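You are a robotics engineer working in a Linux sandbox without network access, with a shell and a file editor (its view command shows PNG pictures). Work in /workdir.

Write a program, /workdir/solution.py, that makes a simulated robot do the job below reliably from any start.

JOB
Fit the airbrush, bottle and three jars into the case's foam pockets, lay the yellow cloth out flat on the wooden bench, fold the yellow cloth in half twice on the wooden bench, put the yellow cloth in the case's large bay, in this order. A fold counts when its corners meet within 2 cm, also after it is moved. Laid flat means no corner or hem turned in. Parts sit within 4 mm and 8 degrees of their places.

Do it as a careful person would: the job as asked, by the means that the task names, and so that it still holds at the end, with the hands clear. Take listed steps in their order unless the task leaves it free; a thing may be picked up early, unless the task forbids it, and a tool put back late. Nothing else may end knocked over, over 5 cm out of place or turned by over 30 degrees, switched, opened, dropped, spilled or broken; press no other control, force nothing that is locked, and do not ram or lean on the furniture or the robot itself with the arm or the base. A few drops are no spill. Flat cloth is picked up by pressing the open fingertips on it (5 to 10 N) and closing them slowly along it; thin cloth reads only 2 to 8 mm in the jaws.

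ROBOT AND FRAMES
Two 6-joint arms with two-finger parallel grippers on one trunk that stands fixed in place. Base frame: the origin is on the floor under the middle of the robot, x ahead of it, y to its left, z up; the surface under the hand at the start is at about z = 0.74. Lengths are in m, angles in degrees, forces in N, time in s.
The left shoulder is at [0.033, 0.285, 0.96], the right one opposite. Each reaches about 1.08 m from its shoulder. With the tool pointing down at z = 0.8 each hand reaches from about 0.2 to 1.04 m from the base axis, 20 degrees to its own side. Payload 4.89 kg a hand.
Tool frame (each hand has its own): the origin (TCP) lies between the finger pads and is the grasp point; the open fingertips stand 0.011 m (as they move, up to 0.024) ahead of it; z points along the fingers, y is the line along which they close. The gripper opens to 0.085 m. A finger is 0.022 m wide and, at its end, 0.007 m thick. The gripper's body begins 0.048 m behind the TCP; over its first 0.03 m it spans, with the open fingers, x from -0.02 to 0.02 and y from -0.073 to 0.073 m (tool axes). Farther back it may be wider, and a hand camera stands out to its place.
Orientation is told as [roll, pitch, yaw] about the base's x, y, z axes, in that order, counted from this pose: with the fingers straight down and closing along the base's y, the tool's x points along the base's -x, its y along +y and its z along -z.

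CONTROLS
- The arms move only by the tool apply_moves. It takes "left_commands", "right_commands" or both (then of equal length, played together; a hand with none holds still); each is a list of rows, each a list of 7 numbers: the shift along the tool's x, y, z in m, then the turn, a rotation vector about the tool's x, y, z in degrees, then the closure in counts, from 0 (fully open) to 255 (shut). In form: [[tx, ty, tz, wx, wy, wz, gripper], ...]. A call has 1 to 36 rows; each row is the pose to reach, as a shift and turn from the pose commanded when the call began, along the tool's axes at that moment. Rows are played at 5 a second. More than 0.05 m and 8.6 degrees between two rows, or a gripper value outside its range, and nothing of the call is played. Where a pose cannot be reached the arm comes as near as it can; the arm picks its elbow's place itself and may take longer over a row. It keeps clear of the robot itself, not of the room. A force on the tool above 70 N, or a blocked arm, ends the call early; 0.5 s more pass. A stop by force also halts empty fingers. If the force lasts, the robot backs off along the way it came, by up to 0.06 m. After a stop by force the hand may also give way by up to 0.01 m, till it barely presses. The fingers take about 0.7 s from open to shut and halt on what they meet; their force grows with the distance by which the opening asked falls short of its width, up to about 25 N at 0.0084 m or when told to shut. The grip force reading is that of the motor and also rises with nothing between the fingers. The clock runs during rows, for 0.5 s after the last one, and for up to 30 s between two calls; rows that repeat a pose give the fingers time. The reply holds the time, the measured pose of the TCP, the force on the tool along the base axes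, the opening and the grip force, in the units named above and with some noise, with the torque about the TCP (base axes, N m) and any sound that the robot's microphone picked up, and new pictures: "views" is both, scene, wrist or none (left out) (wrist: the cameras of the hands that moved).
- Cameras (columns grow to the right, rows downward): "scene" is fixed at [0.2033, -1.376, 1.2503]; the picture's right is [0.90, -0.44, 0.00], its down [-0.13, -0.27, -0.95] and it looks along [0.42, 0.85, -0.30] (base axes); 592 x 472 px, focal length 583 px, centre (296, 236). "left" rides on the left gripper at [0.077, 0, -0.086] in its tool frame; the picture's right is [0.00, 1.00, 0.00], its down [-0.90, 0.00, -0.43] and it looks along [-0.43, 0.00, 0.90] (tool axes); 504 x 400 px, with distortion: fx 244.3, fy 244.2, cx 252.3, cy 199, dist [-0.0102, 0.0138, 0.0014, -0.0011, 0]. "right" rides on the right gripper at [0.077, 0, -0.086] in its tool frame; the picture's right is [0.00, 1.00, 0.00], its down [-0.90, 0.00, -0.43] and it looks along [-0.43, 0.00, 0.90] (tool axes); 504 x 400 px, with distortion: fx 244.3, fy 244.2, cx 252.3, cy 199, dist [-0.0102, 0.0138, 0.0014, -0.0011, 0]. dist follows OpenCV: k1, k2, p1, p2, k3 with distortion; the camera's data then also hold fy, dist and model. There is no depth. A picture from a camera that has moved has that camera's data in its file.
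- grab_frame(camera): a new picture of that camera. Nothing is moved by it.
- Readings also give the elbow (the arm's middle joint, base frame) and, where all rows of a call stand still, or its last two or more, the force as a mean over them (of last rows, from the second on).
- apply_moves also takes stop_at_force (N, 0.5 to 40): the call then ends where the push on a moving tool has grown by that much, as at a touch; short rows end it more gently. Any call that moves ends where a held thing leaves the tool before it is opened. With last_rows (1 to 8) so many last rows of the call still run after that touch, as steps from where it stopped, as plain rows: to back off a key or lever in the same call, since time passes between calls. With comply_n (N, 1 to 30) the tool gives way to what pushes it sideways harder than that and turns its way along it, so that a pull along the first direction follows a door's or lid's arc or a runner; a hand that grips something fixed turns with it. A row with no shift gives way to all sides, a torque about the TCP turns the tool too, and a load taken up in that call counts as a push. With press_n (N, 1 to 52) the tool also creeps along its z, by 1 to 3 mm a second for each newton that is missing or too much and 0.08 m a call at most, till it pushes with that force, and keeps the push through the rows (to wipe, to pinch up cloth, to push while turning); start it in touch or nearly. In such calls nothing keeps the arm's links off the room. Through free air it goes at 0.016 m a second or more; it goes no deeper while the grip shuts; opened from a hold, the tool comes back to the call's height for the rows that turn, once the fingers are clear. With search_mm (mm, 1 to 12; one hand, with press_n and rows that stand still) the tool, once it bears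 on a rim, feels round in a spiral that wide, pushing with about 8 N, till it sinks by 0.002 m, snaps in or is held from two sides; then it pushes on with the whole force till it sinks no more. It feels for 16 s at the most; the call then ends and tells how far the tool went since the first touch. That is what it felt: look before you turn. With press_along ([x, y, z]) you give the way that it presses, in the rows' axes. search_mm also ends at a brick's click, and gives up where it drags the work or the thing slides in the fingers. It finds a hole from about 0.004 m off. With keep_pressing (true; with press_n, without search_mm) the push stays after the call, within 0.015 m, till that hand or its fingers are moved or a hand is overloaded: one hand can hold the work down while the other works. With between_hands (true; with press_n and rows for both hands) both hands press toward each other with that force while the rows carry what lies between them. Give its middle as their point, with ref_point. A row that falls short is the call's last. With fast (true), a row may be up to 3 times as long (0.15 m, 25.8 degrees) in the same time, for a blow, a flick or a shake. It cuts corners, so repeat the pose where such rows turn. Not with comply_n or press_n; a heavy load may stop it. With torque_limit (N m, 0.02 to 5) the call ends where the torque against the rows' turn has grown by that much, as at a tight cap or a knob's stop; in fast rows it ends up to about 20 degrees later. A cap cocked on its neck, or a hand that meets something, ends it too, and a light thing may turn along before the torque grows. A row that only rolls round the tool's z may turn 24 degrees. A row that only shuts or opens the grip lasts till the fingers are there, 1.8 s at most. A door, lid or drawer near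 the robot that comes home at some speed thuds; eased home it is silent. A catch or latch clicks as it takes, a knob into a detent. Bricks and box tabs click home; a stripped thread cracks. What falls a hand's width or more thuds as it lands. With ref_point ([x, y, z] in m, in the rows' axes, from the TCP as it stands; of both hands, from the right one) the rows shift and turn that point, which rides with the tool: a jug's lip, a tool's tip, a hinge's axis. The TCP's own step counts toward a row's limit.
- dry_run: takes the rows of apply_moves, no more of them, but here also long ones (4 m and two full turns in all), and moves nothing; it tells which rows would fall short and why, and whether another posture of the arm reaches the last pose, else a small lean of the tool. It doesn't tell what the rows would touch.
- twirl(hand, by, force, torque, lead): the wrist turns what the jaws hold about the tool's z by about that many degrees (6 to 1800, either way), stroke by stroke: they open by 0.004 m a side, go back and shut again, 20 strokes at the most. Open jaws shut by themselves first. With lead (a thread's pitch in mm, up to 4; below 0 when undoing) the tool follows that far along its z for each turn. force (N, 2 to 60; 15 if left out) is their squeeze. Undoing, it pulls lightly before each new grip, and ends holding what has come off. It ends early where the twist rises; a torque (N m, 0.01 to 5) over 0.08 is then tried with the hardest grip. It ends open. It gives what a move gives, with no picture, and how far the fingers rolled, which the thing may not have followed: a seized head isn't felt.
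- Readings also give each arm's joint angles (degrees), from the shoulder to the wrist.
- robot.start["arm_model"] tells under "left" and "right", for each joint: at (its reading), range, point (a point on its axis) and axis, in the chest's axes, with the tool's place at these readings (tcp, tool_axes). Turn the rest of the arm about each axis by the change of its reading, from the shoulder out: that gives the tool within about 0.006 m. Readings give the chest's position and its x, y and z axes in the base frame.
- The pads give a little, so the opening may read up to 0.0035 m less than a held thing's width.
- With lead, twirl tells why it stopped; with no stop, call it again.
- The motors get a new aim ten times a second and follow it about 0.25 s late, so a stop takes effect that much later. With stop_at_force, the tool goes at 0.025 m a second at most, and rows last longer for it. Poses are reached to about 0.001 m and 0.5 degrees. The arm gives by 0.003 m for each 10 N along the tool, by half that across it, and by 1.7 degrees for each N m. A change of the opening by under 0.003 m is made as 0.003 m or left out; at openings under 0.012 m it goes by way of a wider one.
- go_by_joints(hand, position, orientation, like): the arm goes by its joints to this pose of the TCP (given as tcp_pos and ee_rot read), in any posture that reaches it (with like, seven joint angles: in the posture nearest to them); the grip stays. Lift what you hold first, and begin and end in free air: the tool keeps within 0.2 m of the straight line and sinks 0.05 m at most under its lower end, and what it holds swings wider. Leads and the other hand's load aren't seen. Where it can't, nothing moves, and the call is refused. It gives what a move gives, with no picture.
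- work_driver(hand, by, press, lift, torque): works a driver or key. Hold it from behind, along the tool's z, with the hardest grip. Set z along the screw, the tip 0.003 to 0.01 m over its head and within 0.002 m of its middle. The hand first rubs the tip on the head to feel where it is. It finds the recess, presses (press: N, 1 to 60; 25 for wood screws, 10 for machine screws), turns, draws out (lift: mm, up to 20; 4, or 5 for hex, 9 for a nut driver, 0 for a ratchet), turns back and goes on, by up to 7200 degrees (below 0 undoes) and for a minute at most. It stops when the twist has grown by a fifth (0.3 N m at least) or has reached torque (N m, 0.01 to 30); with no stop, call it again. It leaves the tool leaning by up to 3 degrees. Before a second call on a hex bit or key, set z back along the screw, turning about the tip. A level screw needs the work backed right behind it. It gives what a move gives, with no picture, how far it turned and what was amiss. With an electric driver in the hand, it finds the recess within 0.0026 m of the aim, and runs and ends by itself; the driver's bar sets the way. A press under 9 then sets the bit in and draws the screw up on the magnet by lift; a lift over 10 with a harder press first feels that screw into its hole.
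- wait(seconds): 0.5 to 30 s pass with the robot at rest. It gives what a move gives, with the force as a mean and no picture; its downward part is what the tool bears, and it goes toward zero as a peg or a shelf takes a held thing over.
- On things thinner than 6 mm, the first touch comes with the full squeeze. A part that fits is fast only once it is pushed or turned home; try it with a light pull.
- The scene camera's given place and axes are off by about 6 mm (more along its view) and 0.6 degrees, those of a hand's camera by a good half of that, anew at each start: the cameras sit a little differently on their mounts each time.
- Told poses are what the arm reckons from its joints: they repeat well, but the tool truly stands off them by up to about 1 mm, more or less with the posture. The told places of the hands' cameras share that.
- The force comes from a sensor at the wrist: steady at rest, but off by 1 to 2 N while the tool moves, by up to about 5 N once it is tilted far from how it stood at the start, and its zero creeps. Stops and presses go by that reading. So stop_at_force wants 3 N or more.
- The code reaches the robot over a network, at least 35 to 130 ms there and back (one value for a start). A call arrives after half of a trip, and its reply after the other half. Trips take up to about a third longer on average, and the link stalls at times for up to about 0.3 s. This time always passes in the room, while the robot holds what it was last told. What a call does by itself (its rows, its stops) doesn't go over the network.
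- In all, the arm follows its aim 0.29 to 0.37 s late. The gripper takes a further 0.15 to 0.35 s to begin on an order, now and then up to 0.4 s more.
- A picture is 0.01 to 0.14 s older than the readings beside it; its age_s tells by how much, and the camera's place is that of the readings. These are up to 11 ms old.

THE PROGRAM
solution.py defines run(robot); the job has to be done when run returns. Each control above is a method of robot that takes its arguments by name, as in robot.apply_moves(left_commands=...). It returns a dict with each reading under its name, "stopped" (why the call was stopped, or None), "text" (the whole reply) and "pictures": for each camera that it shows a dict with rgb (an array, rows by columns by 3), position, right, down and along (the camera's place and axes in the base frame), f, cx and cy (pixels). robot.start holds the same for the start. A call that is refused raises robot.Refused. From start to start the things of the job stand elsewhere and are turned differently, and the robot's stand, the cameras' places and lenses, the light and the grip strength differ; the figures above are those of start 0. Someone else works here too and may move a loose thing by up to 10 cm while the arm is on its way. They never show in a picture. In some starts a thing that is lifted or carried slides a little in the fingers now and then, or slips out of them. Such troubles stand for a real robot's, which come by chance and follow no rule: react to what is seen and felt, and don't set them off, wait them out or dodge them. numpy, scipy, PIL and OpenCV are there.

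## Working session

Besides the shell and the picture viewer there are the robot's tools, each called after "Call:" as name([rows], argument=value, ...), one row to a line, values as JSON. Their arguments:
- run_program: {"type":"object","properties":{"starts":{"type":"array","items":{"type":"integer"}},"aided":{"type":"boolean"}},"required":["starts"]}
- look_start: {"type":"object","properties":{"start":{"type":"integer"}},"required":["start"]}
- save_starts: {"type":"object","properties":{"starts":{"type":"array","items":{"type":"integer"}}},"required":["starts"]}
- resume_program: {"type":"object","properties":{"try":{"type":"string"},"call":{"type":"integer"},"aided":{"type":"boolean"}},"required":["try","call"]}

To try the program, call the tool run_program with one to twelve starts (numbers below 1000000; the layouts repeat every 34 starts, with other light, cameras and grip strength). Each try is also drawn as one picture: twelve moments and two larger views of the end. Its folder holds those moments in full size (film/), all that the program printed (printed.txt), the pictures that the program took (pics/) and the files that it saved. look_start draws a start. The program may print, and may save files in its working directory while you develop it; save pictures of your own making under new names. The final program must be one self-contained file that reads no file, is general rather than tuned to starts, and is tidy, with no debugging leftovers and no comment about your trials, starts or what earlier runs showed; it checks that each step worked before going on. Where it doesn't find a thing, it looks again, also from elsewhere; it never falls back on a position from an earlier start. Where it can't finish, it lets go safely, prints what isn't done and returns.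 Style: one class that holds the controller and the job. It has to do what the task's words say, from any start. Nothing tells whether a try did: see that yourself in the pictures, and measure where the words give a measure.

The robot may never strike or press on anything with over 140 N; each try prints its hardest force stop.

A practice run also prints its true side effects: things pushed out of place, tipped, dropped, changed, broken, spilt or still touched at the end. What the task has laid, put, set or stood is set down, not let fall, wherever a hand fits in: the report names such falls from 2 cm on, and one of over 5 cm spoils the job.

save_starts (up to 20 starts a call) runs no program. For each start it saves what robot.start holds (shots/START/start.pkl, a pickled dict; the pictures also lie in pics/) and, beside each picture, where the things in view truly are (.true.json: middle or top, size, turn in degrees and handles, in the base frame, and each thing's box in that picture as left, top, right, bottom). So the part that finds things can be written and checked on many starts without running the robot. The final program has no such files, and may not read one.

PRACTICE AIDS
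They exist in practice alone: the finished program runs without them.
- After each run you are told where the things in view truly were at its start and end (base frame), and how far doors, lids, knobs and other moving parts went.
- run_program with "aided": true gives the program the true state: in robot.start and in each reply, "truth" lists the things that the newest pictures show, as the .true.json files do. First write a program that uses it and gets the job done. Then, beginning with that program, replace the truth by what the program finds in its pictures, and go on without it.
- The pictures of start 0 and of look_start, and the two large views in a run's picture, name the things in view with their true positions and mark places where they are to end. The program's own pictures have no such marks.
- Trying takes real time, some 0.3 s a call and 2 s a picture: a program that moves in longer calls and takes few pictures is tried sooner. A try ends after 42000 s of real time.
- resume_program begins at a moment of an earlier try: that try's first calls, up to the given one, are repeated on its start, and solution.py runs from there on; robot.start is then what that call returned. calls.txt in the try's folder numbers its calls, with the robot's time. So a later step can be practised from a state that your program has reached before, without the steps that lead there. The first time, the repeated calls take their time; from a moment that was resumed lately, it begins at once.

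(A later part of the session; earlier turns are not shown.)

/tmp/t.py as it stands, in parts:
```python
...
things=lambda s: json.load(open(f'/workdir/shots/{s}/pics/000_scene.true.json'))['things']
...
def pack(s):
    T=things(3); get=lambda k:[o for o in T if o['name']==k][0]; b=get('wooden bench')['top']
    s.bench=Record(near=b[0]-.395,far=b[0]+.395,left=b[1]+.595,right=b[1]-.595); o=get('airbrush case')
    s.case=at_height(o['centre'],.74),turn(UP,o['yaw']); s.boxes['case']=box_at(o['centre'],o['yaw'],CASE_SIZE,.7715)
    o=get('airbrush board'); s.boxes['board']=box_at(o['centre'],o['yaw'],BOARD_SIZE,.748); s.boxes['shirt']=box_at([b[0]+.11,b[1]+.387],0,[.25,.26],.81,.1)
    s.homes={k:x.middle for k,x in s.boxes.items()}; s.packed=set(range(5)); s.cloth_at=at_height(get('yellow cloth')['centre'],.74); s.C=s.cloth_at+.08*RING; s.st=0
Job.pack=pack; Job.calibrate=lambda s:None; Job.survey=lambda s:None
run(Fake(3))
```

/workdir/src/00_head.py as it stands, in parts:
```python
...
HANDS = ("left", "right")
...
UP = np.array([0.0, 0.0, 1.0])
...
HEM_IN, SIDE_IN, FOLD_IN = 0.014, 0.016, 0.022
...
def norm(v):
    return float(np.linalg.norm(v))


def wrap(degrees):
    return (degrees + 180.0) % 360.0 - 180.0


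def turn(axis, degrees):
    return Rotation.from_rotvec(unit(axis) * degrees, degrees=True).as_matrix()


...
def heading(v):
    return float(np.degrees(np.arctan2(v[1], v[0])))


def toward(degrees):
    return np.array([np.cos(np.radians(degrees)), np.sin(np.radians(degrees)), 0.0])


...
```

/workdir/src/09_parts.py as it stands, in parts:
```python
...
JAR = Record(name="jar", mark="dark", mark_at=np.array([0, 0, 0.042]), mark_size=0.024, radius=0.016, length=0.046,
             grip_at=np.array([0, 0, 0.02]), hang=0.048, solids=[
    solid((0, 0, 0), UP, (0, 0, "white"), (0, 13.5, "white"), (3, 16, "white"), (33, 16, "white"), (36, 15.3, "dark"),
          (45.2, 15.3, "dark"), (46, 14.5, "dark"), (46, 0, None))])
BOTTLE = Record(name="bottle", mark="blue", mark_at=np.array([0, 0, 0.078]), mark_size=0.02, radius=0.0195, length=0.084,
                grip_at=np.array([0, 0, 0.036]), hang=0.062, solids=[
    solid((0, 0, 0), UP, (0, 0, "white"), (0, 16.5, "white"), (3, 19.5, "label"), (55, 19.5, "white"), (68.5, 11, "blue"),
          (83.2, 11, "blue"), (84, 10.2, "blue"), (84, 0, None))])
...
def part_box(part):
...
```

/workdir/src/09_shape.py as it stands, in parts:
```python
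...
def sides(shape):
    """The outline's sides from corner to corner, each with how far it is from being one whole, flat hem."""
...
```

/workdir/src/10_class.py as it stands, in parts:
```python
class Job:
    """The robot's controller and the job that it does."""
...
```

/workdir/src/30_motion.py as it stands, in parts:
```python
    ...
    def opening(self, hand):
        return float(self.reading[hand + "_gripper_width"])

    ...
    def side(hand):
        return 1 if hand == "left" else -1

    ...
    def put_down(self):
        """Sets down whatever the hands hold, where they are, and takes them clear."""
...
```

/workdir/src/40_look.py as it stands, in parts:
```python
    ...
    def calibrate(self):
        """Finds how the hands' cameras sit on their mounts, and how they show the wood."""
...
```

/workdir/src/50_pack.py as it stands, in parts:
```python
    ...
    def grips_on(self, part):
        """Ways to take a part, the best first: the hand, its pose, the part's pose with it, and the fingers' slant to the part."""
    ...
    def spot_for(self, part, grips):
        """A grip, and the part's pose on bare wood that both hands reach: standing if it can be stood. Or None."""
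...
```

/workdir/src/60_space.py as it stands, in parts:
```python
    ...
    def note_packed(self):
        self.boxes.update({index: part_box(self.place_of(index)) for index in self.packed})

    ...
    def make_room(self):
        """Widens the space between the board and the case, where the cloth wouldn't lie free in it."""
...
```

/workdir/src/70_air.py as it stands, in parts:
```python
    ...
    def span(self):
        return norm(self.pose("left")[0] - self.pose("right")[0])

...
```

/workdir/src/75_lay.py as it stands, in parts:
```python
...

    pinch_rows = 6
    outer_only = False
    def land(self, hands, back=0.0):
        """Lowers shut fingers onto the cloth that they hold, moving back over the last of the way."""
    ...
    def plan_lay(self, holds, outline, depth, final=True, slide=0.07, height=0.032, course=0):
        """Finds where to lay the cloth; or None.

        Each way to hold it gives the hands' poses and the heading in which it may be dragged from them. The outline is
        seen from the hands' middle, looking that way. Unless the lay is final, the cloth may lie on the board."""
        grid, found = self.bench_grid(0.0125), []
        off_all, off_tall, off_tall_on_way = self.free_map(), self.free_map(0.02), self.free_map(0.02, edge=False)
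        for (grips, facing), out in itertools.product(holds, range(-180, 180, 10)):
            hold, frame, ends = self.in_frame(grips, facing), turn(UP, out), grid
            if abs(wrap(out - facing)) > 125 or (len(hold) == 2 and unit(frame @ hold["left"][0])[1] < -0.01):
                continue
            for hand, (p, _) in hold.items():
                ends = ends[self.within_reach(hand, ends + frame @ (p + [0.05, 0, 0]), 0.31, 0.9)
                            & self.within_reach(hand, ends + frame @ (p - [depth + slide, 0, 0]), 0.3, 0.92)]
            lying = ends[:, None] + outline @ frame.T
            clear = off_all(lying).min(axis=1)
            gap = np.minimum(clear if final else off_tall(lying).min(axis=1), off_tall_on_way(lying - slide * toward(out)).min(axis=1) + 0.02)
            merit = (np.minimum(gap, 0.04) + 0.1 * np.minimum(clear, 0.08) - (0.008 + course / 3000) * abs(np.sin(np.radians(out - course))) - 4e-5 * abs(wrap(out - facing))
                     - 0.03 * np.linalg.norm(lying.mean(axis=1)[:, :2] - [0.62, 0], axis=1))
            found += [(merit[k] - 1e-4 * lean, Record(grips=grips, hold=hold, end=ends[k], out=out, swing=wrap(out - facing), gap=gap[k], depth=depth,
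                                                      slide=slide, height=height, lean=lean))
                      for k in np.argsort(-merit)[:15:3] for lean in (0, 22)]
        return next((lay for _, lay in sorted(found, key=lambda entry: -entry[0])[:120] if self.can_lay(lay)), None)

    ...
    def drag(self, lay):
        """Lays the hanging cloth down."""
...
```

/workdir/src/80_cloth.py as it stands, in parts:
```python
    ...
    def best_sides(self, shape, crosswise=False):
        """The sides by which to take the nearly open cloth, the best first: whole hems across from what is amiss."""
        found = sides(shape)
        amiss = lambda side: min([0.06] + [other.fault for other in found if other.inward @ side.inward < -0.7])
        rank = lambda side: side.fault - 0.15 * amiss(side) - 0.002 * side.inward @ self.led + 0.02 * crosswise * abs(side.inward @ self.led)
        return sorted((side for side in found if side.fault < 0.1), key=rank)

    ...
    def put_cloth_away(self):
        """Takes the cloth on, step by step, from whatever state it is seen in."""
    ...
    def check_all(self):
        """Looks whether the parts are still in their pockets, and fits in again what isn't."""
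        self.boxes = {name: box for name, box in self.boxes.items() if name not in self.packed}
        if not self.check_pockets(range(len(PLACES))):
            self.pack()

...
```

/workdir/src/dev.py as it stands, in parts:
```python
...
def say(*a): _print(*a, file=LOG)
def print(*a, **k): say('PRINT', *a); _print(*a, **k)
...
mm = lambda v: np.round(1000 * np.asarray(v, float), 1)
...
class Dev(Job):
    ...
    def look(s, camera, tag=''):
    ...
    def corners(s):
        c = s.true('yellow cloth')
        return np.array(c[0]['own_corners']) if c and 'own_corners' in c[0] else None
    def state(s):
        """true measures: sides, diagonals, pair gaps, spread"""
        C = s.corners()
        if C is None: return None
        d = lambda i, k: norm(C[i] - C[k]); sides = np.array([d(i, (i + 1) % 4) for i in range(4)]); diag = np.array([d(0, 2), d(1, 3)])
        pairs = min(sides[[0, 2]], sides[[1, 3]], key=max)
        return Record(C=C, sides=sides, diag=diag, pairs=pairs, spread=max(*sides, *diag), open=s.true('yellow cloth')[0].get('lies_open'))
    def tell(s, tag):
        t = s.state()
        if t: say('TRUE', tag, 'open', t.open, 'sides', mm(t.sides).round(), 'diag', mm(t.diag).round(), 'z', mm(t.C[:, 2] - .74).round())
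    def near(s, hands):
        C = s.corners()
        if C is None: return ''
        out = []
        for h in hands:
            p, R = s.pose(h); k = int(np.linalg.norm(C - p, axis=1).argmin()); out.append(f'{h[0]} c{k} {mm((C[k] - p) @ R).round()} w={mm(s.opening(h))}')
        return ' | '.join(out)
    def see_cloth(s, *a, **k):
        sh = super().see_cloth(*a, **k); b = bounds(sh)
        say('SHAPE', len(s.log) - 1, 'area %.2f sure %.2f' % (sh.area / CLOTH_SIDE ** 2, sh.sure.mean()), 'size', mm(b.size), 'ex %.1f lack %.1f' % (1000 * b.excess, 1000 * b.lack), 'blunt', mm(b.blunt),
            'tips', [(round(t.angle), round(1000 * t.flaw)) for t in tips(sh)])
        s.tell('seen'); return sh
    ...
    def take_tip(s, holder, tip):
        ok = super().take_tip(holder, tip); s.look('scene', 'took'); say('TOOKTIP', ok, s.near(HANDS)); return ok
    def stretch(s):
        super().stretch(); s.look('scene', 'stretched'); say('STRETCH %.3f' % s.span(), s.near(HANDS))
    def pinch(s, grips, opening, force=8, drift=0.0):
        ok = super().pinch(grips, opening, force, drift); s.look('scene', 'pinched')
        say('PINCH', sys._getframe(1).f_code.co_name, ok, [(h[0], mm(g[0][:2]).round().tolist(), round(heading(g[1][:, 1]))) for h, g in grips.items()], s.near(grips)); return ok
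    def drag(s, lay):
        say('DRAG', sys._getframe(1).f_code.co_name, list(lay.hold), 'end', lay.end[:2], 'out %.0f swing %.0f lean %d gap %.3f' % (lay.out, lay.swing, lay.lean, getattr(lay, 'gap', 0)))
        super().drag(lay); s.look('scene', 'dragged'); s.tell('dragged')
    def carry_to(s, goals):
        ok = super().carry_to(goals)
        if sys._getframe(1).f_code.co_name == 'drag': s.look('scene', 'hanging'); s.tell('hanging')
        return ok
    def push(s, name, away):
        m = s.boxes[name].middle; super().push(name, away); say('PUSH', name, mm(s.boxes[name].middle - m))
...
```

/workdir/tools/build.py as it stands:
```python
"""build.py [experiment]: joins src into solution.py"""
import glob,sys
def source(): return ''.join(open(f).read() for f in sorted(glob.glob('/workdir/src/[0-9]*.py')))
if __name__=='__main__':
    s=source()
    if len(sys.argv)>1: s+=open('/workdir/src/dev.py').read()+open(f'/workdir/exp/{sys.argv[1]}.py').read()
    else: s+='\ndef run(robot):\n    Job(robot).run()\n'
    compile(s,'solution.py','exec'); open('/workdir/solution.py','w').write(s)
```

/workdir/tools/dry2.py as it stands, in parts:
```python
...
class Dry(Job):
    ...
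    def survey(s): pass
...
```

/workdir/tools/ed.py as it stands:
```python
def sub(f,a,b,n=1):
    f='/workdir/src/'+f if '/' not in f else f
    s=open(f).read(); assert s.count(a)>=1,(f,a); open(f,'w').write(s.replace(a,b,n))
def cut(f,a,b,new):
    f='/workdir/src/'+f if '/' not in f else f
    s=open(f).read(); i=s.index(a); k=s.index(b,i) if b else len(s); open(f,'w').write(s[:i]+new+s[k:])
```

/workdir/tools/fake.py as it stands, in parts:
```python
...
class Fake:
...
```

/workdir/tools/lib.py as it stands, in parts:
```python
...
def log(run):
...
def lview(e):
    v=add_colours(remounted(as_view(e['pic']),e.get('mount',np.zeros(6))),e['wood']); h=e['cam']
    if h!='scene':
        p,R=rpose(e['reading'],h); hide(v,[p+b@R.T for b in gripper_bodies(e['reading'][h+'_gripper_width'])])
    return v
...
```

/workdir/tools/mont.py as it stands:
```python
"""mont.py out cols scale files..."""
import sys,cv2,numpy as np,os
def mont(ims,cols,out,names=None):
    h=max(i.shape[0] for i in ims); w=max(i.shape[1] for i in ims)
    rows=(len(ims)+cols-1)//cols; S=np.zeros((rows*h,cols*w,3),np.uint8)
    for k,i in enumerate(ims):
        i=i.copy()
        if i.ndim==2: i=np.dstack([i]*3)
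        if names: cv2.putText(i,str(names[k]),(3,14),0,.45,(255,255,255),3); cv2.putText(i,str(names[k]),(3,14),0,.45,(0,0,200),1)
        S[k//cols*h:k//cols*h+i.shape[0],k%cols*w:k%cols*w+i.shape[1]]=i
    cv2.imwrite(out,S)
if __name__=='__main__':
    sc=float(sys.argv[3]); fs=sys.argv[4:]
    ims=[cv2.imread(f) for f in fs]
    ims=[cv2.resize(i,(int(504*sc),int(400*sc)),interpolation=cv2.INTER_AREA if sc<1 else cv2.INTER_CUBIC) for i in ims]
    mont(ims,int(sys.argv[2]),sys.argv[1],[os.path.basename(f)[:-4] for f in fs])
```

```bash
cd /workdir && python3 - <<'E'
exec(open('tools/ed.py').read())
sub('75_lay.py','pinch_rows = 6','pinch_rows = 10')
sub('75_lay.py','''            merit = (np.minimum(gap, 0.04) + 0.1 * np.minimum(clear, 0.08) - (0.008 + course / 3000) * abs(np.sin(np.radians(out - course))) - 4e-5 * abs(wrap(out - facing))
''','''            merit = (np.minimum(gap, 0.04) + 0.1 * np.minimum(clear, 0.08) + 0.2 * np.minimum(off_all(lying - 0.09 * toward(out)).min(axis=1), 0)
                     - (0.008 + course / 3000) * abs(np.sin(np.radians(out - course))) - 4e-5 * abs(wrap(out - facing))
''')
sub('dev.py',"s.look('scene', 'took'); ","")
sub('dev.py',"s.look('scene', 'stretched'); say('STRETCH %.3f' % s.span(), s.near(HANDS))","say('STRETCH %.3f' % s.span())")
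sub('dev.py',"say('TOOKTIP', ok, s.near(HANDS))","say('TOOKTIP', ok, [mm(s.opening(h)) for h in HANDS])")
sub('dev.py',"        super().drag(lay); s.look('scene', 'dragged'); s.tell('dragged')","        s.why = sys._getframe(1).f_code.co_name; super().drag(lay)\n        if s.why != 'open_out': s.look(list(lay.hold)[0], 'dragged'); s.tell('dragged')")
sub('dev.py',"== 'drag': s.look","== 'drag' and s.why in ('fold', 'stow'): s.look")
sub('dev.py',"s.look('scene', 'pinched')","s.look(list(grips)[-1], 'pinched')")
sub('dev.py',"    def push(s,","""    def land(s, hands, back=0.0):
        super().land(hands, back); s.look(hands[0], 'landed')
    def smooth_out(s, out):
        say('SMOOTH outer_only', s.outer_only); super().smooth_out(out)
    def tug(s, shape, side):
        m = s.cloth_at; ok = super().tug(shape, side); say('TUG', ok, 'way %.0f led %.0f fault %.0f by %.0f' % (heading(-side.inward), heading(s.led), 1000 * side.fault, 1000 * norm(s.cloth_at - m))); return ok
    def spread(s, corners, shape, depth):
        say('SIDES', [(round(heading(-x.inward)), round(1000 * x.fault)) for x in s.best_sides(shape)], 'try', round(heading(corners['left'].p + corners['right'].p - 2 * shape.middle)))
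        return super().spread(corners, shape, depth)
    def push(s,""")
E
cat > exp/c7.py <<'E'

import traceback
_neat = neat
def neat(shape, folds, lays):
    seen, t = _neat(shape, folds, lays), JOB.state()
    good = bool(t) and [np.abs(t.sides - .33).max() < .009 and np.abs(t.diag - .4667).max() < .016, t.pairs.max() < .025, t.spread < .04][folds]
    forced = bool(t) and [lays >= 8 and shape.area > .95 * .1089 and np.abs(t.sides - .33).max() < .02, t.pairs.max() < .04, t.spread < .05][folds]
    say('NEAT', folds, lays, 'seen', seen, 'true', good, 'forced' * bool(forced and not good))
    return seen or good or forced
def experiment(j):
    global JOB; JOB = j; j.limit = 7000
    n = int(os.getcwd().split('start')[-1]); V = STARTS.index(n) if n in STARTS else 0
    count = Record(lay=0, fold=0, stow=0, probe=V >= 6, back=False)
    smooth, fold, stow, flatten, has = j.smooth_out, j.fold, j.stow, j.flatten, j.has_layers
    def my_smooth(out):
        j.outer_only = bool((V + count.lay) % 2); count.lay += 1; smooth(out)
    def my_flatten(shape, lays):
        front = [x for x in sides(shape) if x.inward @ j.led < -.8]
        if j.tugged and count.back and front and shape.area > .9 * .1089:
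            count.back = False
            if j.tug(shape, front[0]): return
        flatten(shape, lays); count.back = j.tugged
    def my_fold(shape, spines):
        k = (V + count.fold + count.probe) % 3
        j.set_back = (0.006 if V % 3 == 1 else 0.002, 0.004)
        j.hem_in, j.hem_lean, j.fold_force = [(FOLD_IN, 0, 10), (0.009, 22, 8), (FOLD_IN, 0, 4)][k]
        if spines: say('FOLDVAR', k, 'probe' * count.probe)
        j.has_layers = lambda sp: has(sp) and not (sp and count.probe)
        out = fold(shape, spines)
        if spines:
            count.fold += not count.probe; count.probe = False
        return out
    def my_stow(shape, spines):
        j.scoop_in, j.scoop_lean = [(.03, 5), (.042, 5), (.03, 0), (.022, 5)][(V + count.stow) % 4]; count.stow += 1
        say('STOWVAR', j.scoop_in, j.scoop_lean); j.spines = stow(shape, spines); return j.spines
    j.smooth_out, j.fold, j.stow, j.flatten = my_smooth, my_fold, my_stow, my_flatten
    j.calibrate()
    try: j.pack()
    except Trouble as t:
        print('pack failed', t); j.put_down()
        for k, part in enumerate(j.parts): j.boxes[f'part{k}'] = part_box(part)
    print('packed', round(j.reading['clock']), round(time.time() - j.t0))
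    for k in range(4):
        try:
            if k == 0: j.make_room()
            j.put_cloth_away(); break
        except (SystemError, Trouble): raise
        except Exception: say(traceback.format_exc()); print('bug'); j.put_down()
    t = j.state(); print('stowed', round(j.reading['clock']), round(time.time() - j.t0), t and mm(t.spread))
    try: j.check_all()
    except Trouble as t: print('check', t)
    j.note_packed()
    for k in range(1, 3):
        if j.state().spread > .035 or time.time() - j.t0 > j.limit - 500: break
        j.stow(j.see_cloth(), j.spines); j.see_cloth(); print('again', mm(j.state().spread))
STARTS = [16, 18, 19, 20, 21, 22, 23, 15, 46, 40, 47, 42]
E
python3 tools/build.py c7 && sed -i "s/Job.pack=pack;/Job.pack=pack; Job.check_case=lambda *a:True; Job.check_pockets=lambda *a:True; Job.has_layers=lambda *a:True;/" /tmp/t.py && mkdir -p /tmp/t/x_start46 && for d in 3 46; do (cd /tmp/t/x_start$d && python3 /tmp/t.py; grep -v -E "^ " dev.txt | cut -c1-150 | tail -42 | grep -v -E "^(TRUE|SHAPE|TIP)"); done 2>&1 | tail -60
```

```text
packed 0 0
stowed 204 12 239.2
TOOKTIP True [np.float64(2.0), np.float64(2.0)]
TOOKTIP True [np.float64(2.0), np.float64(2.0)]
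STRETCH 0.369
DRAG open_out ['left', 'right'] end [0.85 0.05] out -10 swing -10 lean 0 gap 0.032
SIDES [(125, 37), (-145, 37)] try -123
PINCH spread True [('l', [662.0, 100.0], 35)] l c1 [ -10. -107.   51.] w=2.0
STRETCH 0.279
DRAG spread ['left', 'right'] end [0.5625 0.1   ] out 170 swing -52 lean 22 gap 0.005
SMOOTH outer_only False
NEAT 0 1 seen True true False 
PINCH fold True [('l', [828.0, 55.0], 80), ('r', [544.0, 105.0], 80)] l c1 [239. -68.  51.] w=2.0 | r c0 [39. 24. 54.] w=2.0
DRAG fold ['left', 'right'] end [0.6375 0.05  ] out -90 swing 10 lean 0 gap 0.073
NEAT 1 1 seen True true False 
FOLDVAR 0 
PINCH fold True [('l', [634.0, 169.0], 0), ('r', [634.0, 34.0], 180)] l c2 [ 33. -92.  -2.] w=2.0 | r c1 [ 4. 54. 51.] w=2.0
DRAG fold ['left', 'right'] end [0.6875 0.0875] out 0 swing 0 lean 0 gap 0.081
NEAT 2 1 seen True true False 
STOWVAR 0.03 5
PINCH stow True [('r', [706.0, 88.0], 180)] r c1 [ 58. 100.  64.] w=2.0
DRAG stow ['right'] end [ 0.5872 -0.196 ] out -14 swing -14 lean 0 gap 0.000
NEAT 2 1 seen True true False 
PRINT stowed 204 12 239.2
TIME 12 {'wait': 0, 'grab_frame': 0, 'apply_moves': 0} cpu 13 pictures 29
MEM 178
packed 0 0
stowed 224 14 239.2
SIDES [(125, 37), (-145, 37)] try -123
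PINCH spread True [('l', [662.0, 100.0], 35)] l c1 [ -10. -107.   51.] w=2.0
STRETCH 0.279
DRAG spread ['left', 'right'] end [0.5625 0.1   ] out 170 swing -52 lean 22 gap 0.005
SMOOTH outer_only False
NEAT 0 1 seen True true False 
PINCH fold True [('l', [828.0, 55.0], 80), ('r', [544.0, 105.0], 80)] l c1 [239. -68.  51.] w=2.0 | r c0 [39. 24. 54.] w=2.0
DRAG fold ['left', 'right'] end [0.6375 0.05  ] out -90 swing 10 lean 0 gap 0.073
NEAT 1 1 seen True true False 
FOLDVAR 0 probe
PINCH fold True [('l', [634.0, 169.0], 0), ('r', [634.0, 34.0], 180)] l c2 [ 33. -92.  -2.] w=2.0 | r c1 [ 4. 54. 51.] w=2.0
NEAT 1 1 seen True true False 
FOLDVAR 2 
PINCH fold True [('l', [634.0, 169.0], 0), ('r', [634.0, 34.0], 180)] l c2 [ 33. -92.  -2.] w=2.0 | r c1 [ 4. 54. 51.] w=2.0
DRAG fold ['left', 'right'] end [0.6875 0.0875] out 0 swing 0 lean 0 gap 0.081
NEAT 2 1 seen True true False 
STOWVAR 0.03 5
PINCH stow True [('r', [706.0, 88.0], 180)] r c1 [ 58. 100.  64.] w=2.0
DRAG stow ['right'] end [ 0.5872 -0.196 ] out -14 swing -14 lean 0 gap 0.000
NEAT 2 1 seen True true False 
PRINT stowed 224 14 239.2
TIME 14 {'wait': 0, 'grab_frame': 0, 'apply_moves': 0} cpu 15 pictures 32
MEM 177
```

```bash
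cd /workdir && mkdir -p /tmp/t/x_start18 && (cd /tmp/t/x_start18 && python3 /tmp/t.py; grep -A22 -E "^FOLDVAR" dev.txt | cut -c1-230); cat > /tmp/e.py <<'E'
exec(open('/workdir/tools/lib.py').read()); from fake import Fake
j=Job(Fake(15)); T=things(15); get=lambda k:[o for o in T if o['name']==k][0]; b=get('wooden bench')['top']
L=log('013_start15'); V=[lview(e) for e in L if 'survey' in e['tag']][-6:]
j.sweep=lambda *a:V; j.survey(); print(j.bench.left,j.boxes.keys())
for kind in (JAR,BOTTLE):
  for gap in (.017,.022,.035,.05):
    for yaw in (0,17,45,90,197):
        R=turn(UP,yaw)@turn([0,1,0],90); m=np.array([.445,j.bench.left-gap-(kind.radius-.016)-abs(np.sin(np.radians(yaw)))*(kind.length/2-.01),.74+kind.radius])
        part=Record(kind=kind,p=m-kind.length/2*R[:,2],R=R,steady=True,score=.8); j.parts=[part]; G=j.grips_on(part); pl=j.spot_for(part,G)
        print((kind.name,gap,yaw,len(G),pl and (round(pl[0].width,3),pl[0].slant,round(pl[0].gap,3))),end=' ')
    print()
E
python3 /tmp/e.py
```

```text
packed 0 0
stowed 203 12 239.2
FOLDVAR 1 
   [101 146/11] l [0.6335, 0.1896, 0.89] [0.0, -22.0, -90.0] w=0.0498 F=[0.0, 0.0, 0.0] | r [0.6335, 0.0342, 0.89] [0.0, 0.0, 90.0] w=0.0498 F=[0.0, 0.0, 0.0] move hurry lee 0.040 
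   [102 148/11] l [0.6335, 0.1896, 0.7886] [-0.0, -22.0, -90.0] w=0.0498 F=[0.0, 0.0, 0.0] | r [0.6335, 0.0342, 0.786] [0.0, 0.0, 90.0] w=0.0498 F=[0.0, 0.0, 0.0] move come lee 0.055 
   [103 150/11] l [0.6335, 0.1896, 0.7696] [-0.0, -22.0, -90.0] w=0.0498 F=[0.0, 0.0, 0.0] | r [0.6335, 0.0342, 0.767] [0.0, 0.0, 90.0] w=0.0498 F=[0.0, 0.0, 0.0] move touch_down lee 0.049 
   [104 152/11] l [0.6335, 0.1896, 0.7696] [0.0, -22.0, -90.0] w=0.0498 F=[0.0, 0.0, 0.0] T=[0.0, 0.0, 0.0] | r [0.6335, 0.0342, 0.767] [0.0, 0.0, 90.0] w=0.0498 F=[0.0, 0.0, 0.0] T=[0.0, 0.0, 0.0] press touch_down lee 0.049 
   [105 155/11] l [0.6335, 0.1907, 0.7722] [0.0, -22.0, -90.0] w=0.002 F=[0.0, 0.0, 0.0] T=[0.0, 0.0, 0.0] | r [0.6335, 0.0342, 0.7698] [0.0, 0.0, 90.0] w=0.002 F=[0.0, 0.0, 0.0] T=[0.0, 0.0, 0.0] rub pinch lee 0.049 
   [106 156/11] l [0.6335, 0.1907, 0.7972] [0.0, -22.0, -90.0] w=0.002 F=[0.0, 0.0, 0.0] | r [0.6335, 0.0342, 0.7948] [0.0, 0.0, 90.0] w=0.002 F=[0.0, 0.0, 0.0] move shift lee 0.050 
  look 19 right pinched call 108
PINCH fold True [('l', [634.0, 190.0], 0), ('r', [634.0, 34.0], 180)] l c2 [ 11. -92.  -4.] w=2.0 | r c1 [ 4. 54. 51.] w=2.0
   [109 159/11] l [0.6335, 0.1896, 0.9338] [-0.0, -22.0, -90.0] w=0.002 F=[0.0, 0.0, 0.0] | r [0.6335, 0.0342, 0.9338] [0.0, 0.0, 90.0] w=0.002 F=[0.0, 0.0, 0.0] move fold lee 0.065 
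DRAG fold ['left', 'right'] end [0.6875 0.0875] out 0 swing 0 lean 0 gap 0.081
   [110 161/11] l [0.4875, 0.1652, 0.9338] [-0.0, -22.0, -90.0] w=0.002 F=[0.0, 0.0, 0.0] | r [0.4875, 0.0098, 0.9338] [0.0, 0.0, 90.0] w=0.002 F=[0.0, 0.0, 0.0] move carry_to lee 0.095 
  look 20 scene hanging call 112
TRUE hanging open 0.21 sides [127. 184.  85. 123.] diag [ 92. 239.] z [ 1.  4. 57.  1.]
   [113 165/11] l [0.6875, 0.1652, 0.774] [-0.0, -22.0, -90.0] w=0.002 F=[0.0, 0.0, 0.0] | r [0.6875, 0.0098, 0.774] [0.0, 0.0, 90.0] w=0.002 F=[0.0, 0.0, 0.0] move drag lee 0.029 
  look 21 left dragged call 115
TRUE dragged open 0.21 sides [127. 184.  85. 123.] diag [ 92. 239.] z [ 1.  4. 57.  1.]
   [116 167/11] l [0.7095, 0.1652, 0.774] [0.0, -22.0, -90.0] w=0.0442 F=[0.0, 0.0, 0.0] | r [0.7095, 0.0098, 0.774] [0.0, 0.0, 90.0] w=0.0442 F=[0.0, 0.0, 0.0] release fold lee 0.018 
   [117 169/11] l [0.7095, 0.1652, 0.89] [0.0, -22.0, -90.0] w=0.0442 F=[0.0, 0.0, 0.0] | r [0.7095, 0.0098, 0.89] [0.0, 0.0, 90.0] w=0.0442 F=[0.0, 0.0, 0.0] move rise lee 0.026 
  look 22 left see see_cloth call 119
SHAPE 22 area 0.25 sure 1.00 size [166.5 166.5] ex 0.0 lack 0.0 blunt [0.8 0.8 0.8 0.8] tips [(90, 1), (90, 1), (90, 1), (90, 1)]
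TRUE seen open 0.21 sides [127. 184.  85. 123.] diag [ 92. 239.] z [ 1.  4. 57.  1.]
NEAT 2 1 seen True true False 
0.6829999999999999 dict_keys(['board', 'shirt', 'case'])
('jar', 0.017, 0, 1, (0.046, 90, 0.024)) ('jar', 0.017, 17, 1, (0.046, 90, 0.017)) ('jar', 0.017, 45, 1, (0.032, 110, 0.006)) ('jar', 0.017, 90, 3, (0.032, 110, 0.022)) ('jar', 0.017, 197, 1, (0.046, 90, 0.017)) 
('jar', 0.022, 0, 1, (0.046, 90, 0.029)) ('jar', 0.022, 17, 1, (0.046, 90, 0.022)) ('jar', 0.022, 45, 1, (0.032, 110, np.float64(0.006))) ('jar', 0.022, 90, 3, (0.032, 110, np.float64(0.025))) ('jar', 0.022, 197, 1, (0.046, 90, 0.022)) 
('jar', 0.035, 0, 2, (0.046, 90, 0.012)) ('jar', 0.035, 17, 2, (0.046, 90, 0.034)) ('jar', 0.035, 45, 5, (0.032, 110, 0.005)) ('jar', 0.035, 90, 3, (0.032, 110, np.float64(0.025))) ('jar', 0.035, 197, 2, (0.046, 90, 0.034)) 
('jar', 0.05, 0, 5, (0.046, 90, 0.022)) ('jar', 0.05, 17, 5, (0.032, 90, 0.009)) ('jar', 0.05, 45, 8, (0.032, 110, 0.008)) ('jar', 0.05, 90, 4, (0.032, 110, np.float64(0.025))) ('jar', 0.05, 197, 5, (0.032, 90, 0.008)) 
('bottle', 0.017, 0, 0, None) ('bottle', 0.017, 17, 0, None) ('bottle', 0.017, 45, 3, (0.039, 110, 0.005)) ('bottle', 0.017, 90, 5, (0.039, 110, np.float64(0.035))) ('bottle', 0.017, 197, 0, None) 
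('bottle', 0.022, 0, 0, None) ('bottle', 0.022, 17, 0, None) ('bottle', 0.022, 45, 5, (0.039, 110, 0.01)) ('bottle', 0.022, 90, 5, (0.039, 110, np.float64(0.035))) ('bottle', 0.022, 197, 0, None) 
('bottle', 0.035, 0, 0, None) ('bottle', 0.035, 17, 2, None) ('bottle', 0.035, 45, 6, (0.039, 110, 0.01)) ('bottle', 0.035, 90, 8, (0.039, 110, np.float64(0.035))) ('bottle', 0.035, 197, 4, None) 
('bottle', 0.05, 0, 6, (0.039, 65, 0.005)) ('bottle', 0.05, 17, 4, (0.039, 90, np.float64(0.007))) ('bottle', 0.05, 45, 8, (0.039, 110, 0.01)) ('bottle', 0.05, 90, 10, (0.039, 110, np.float64(0.035))) ('bottle', 0.05, 197, 4, (0.039, 90, np.float64(0.007))) 
```

```bash
cd /workdir && python3 tools/build.py c7; free -m | head -2
```

```text
               total        used        free      shared  buff/cache   available
Mem:            3984         343        3432          13         443        3641
```

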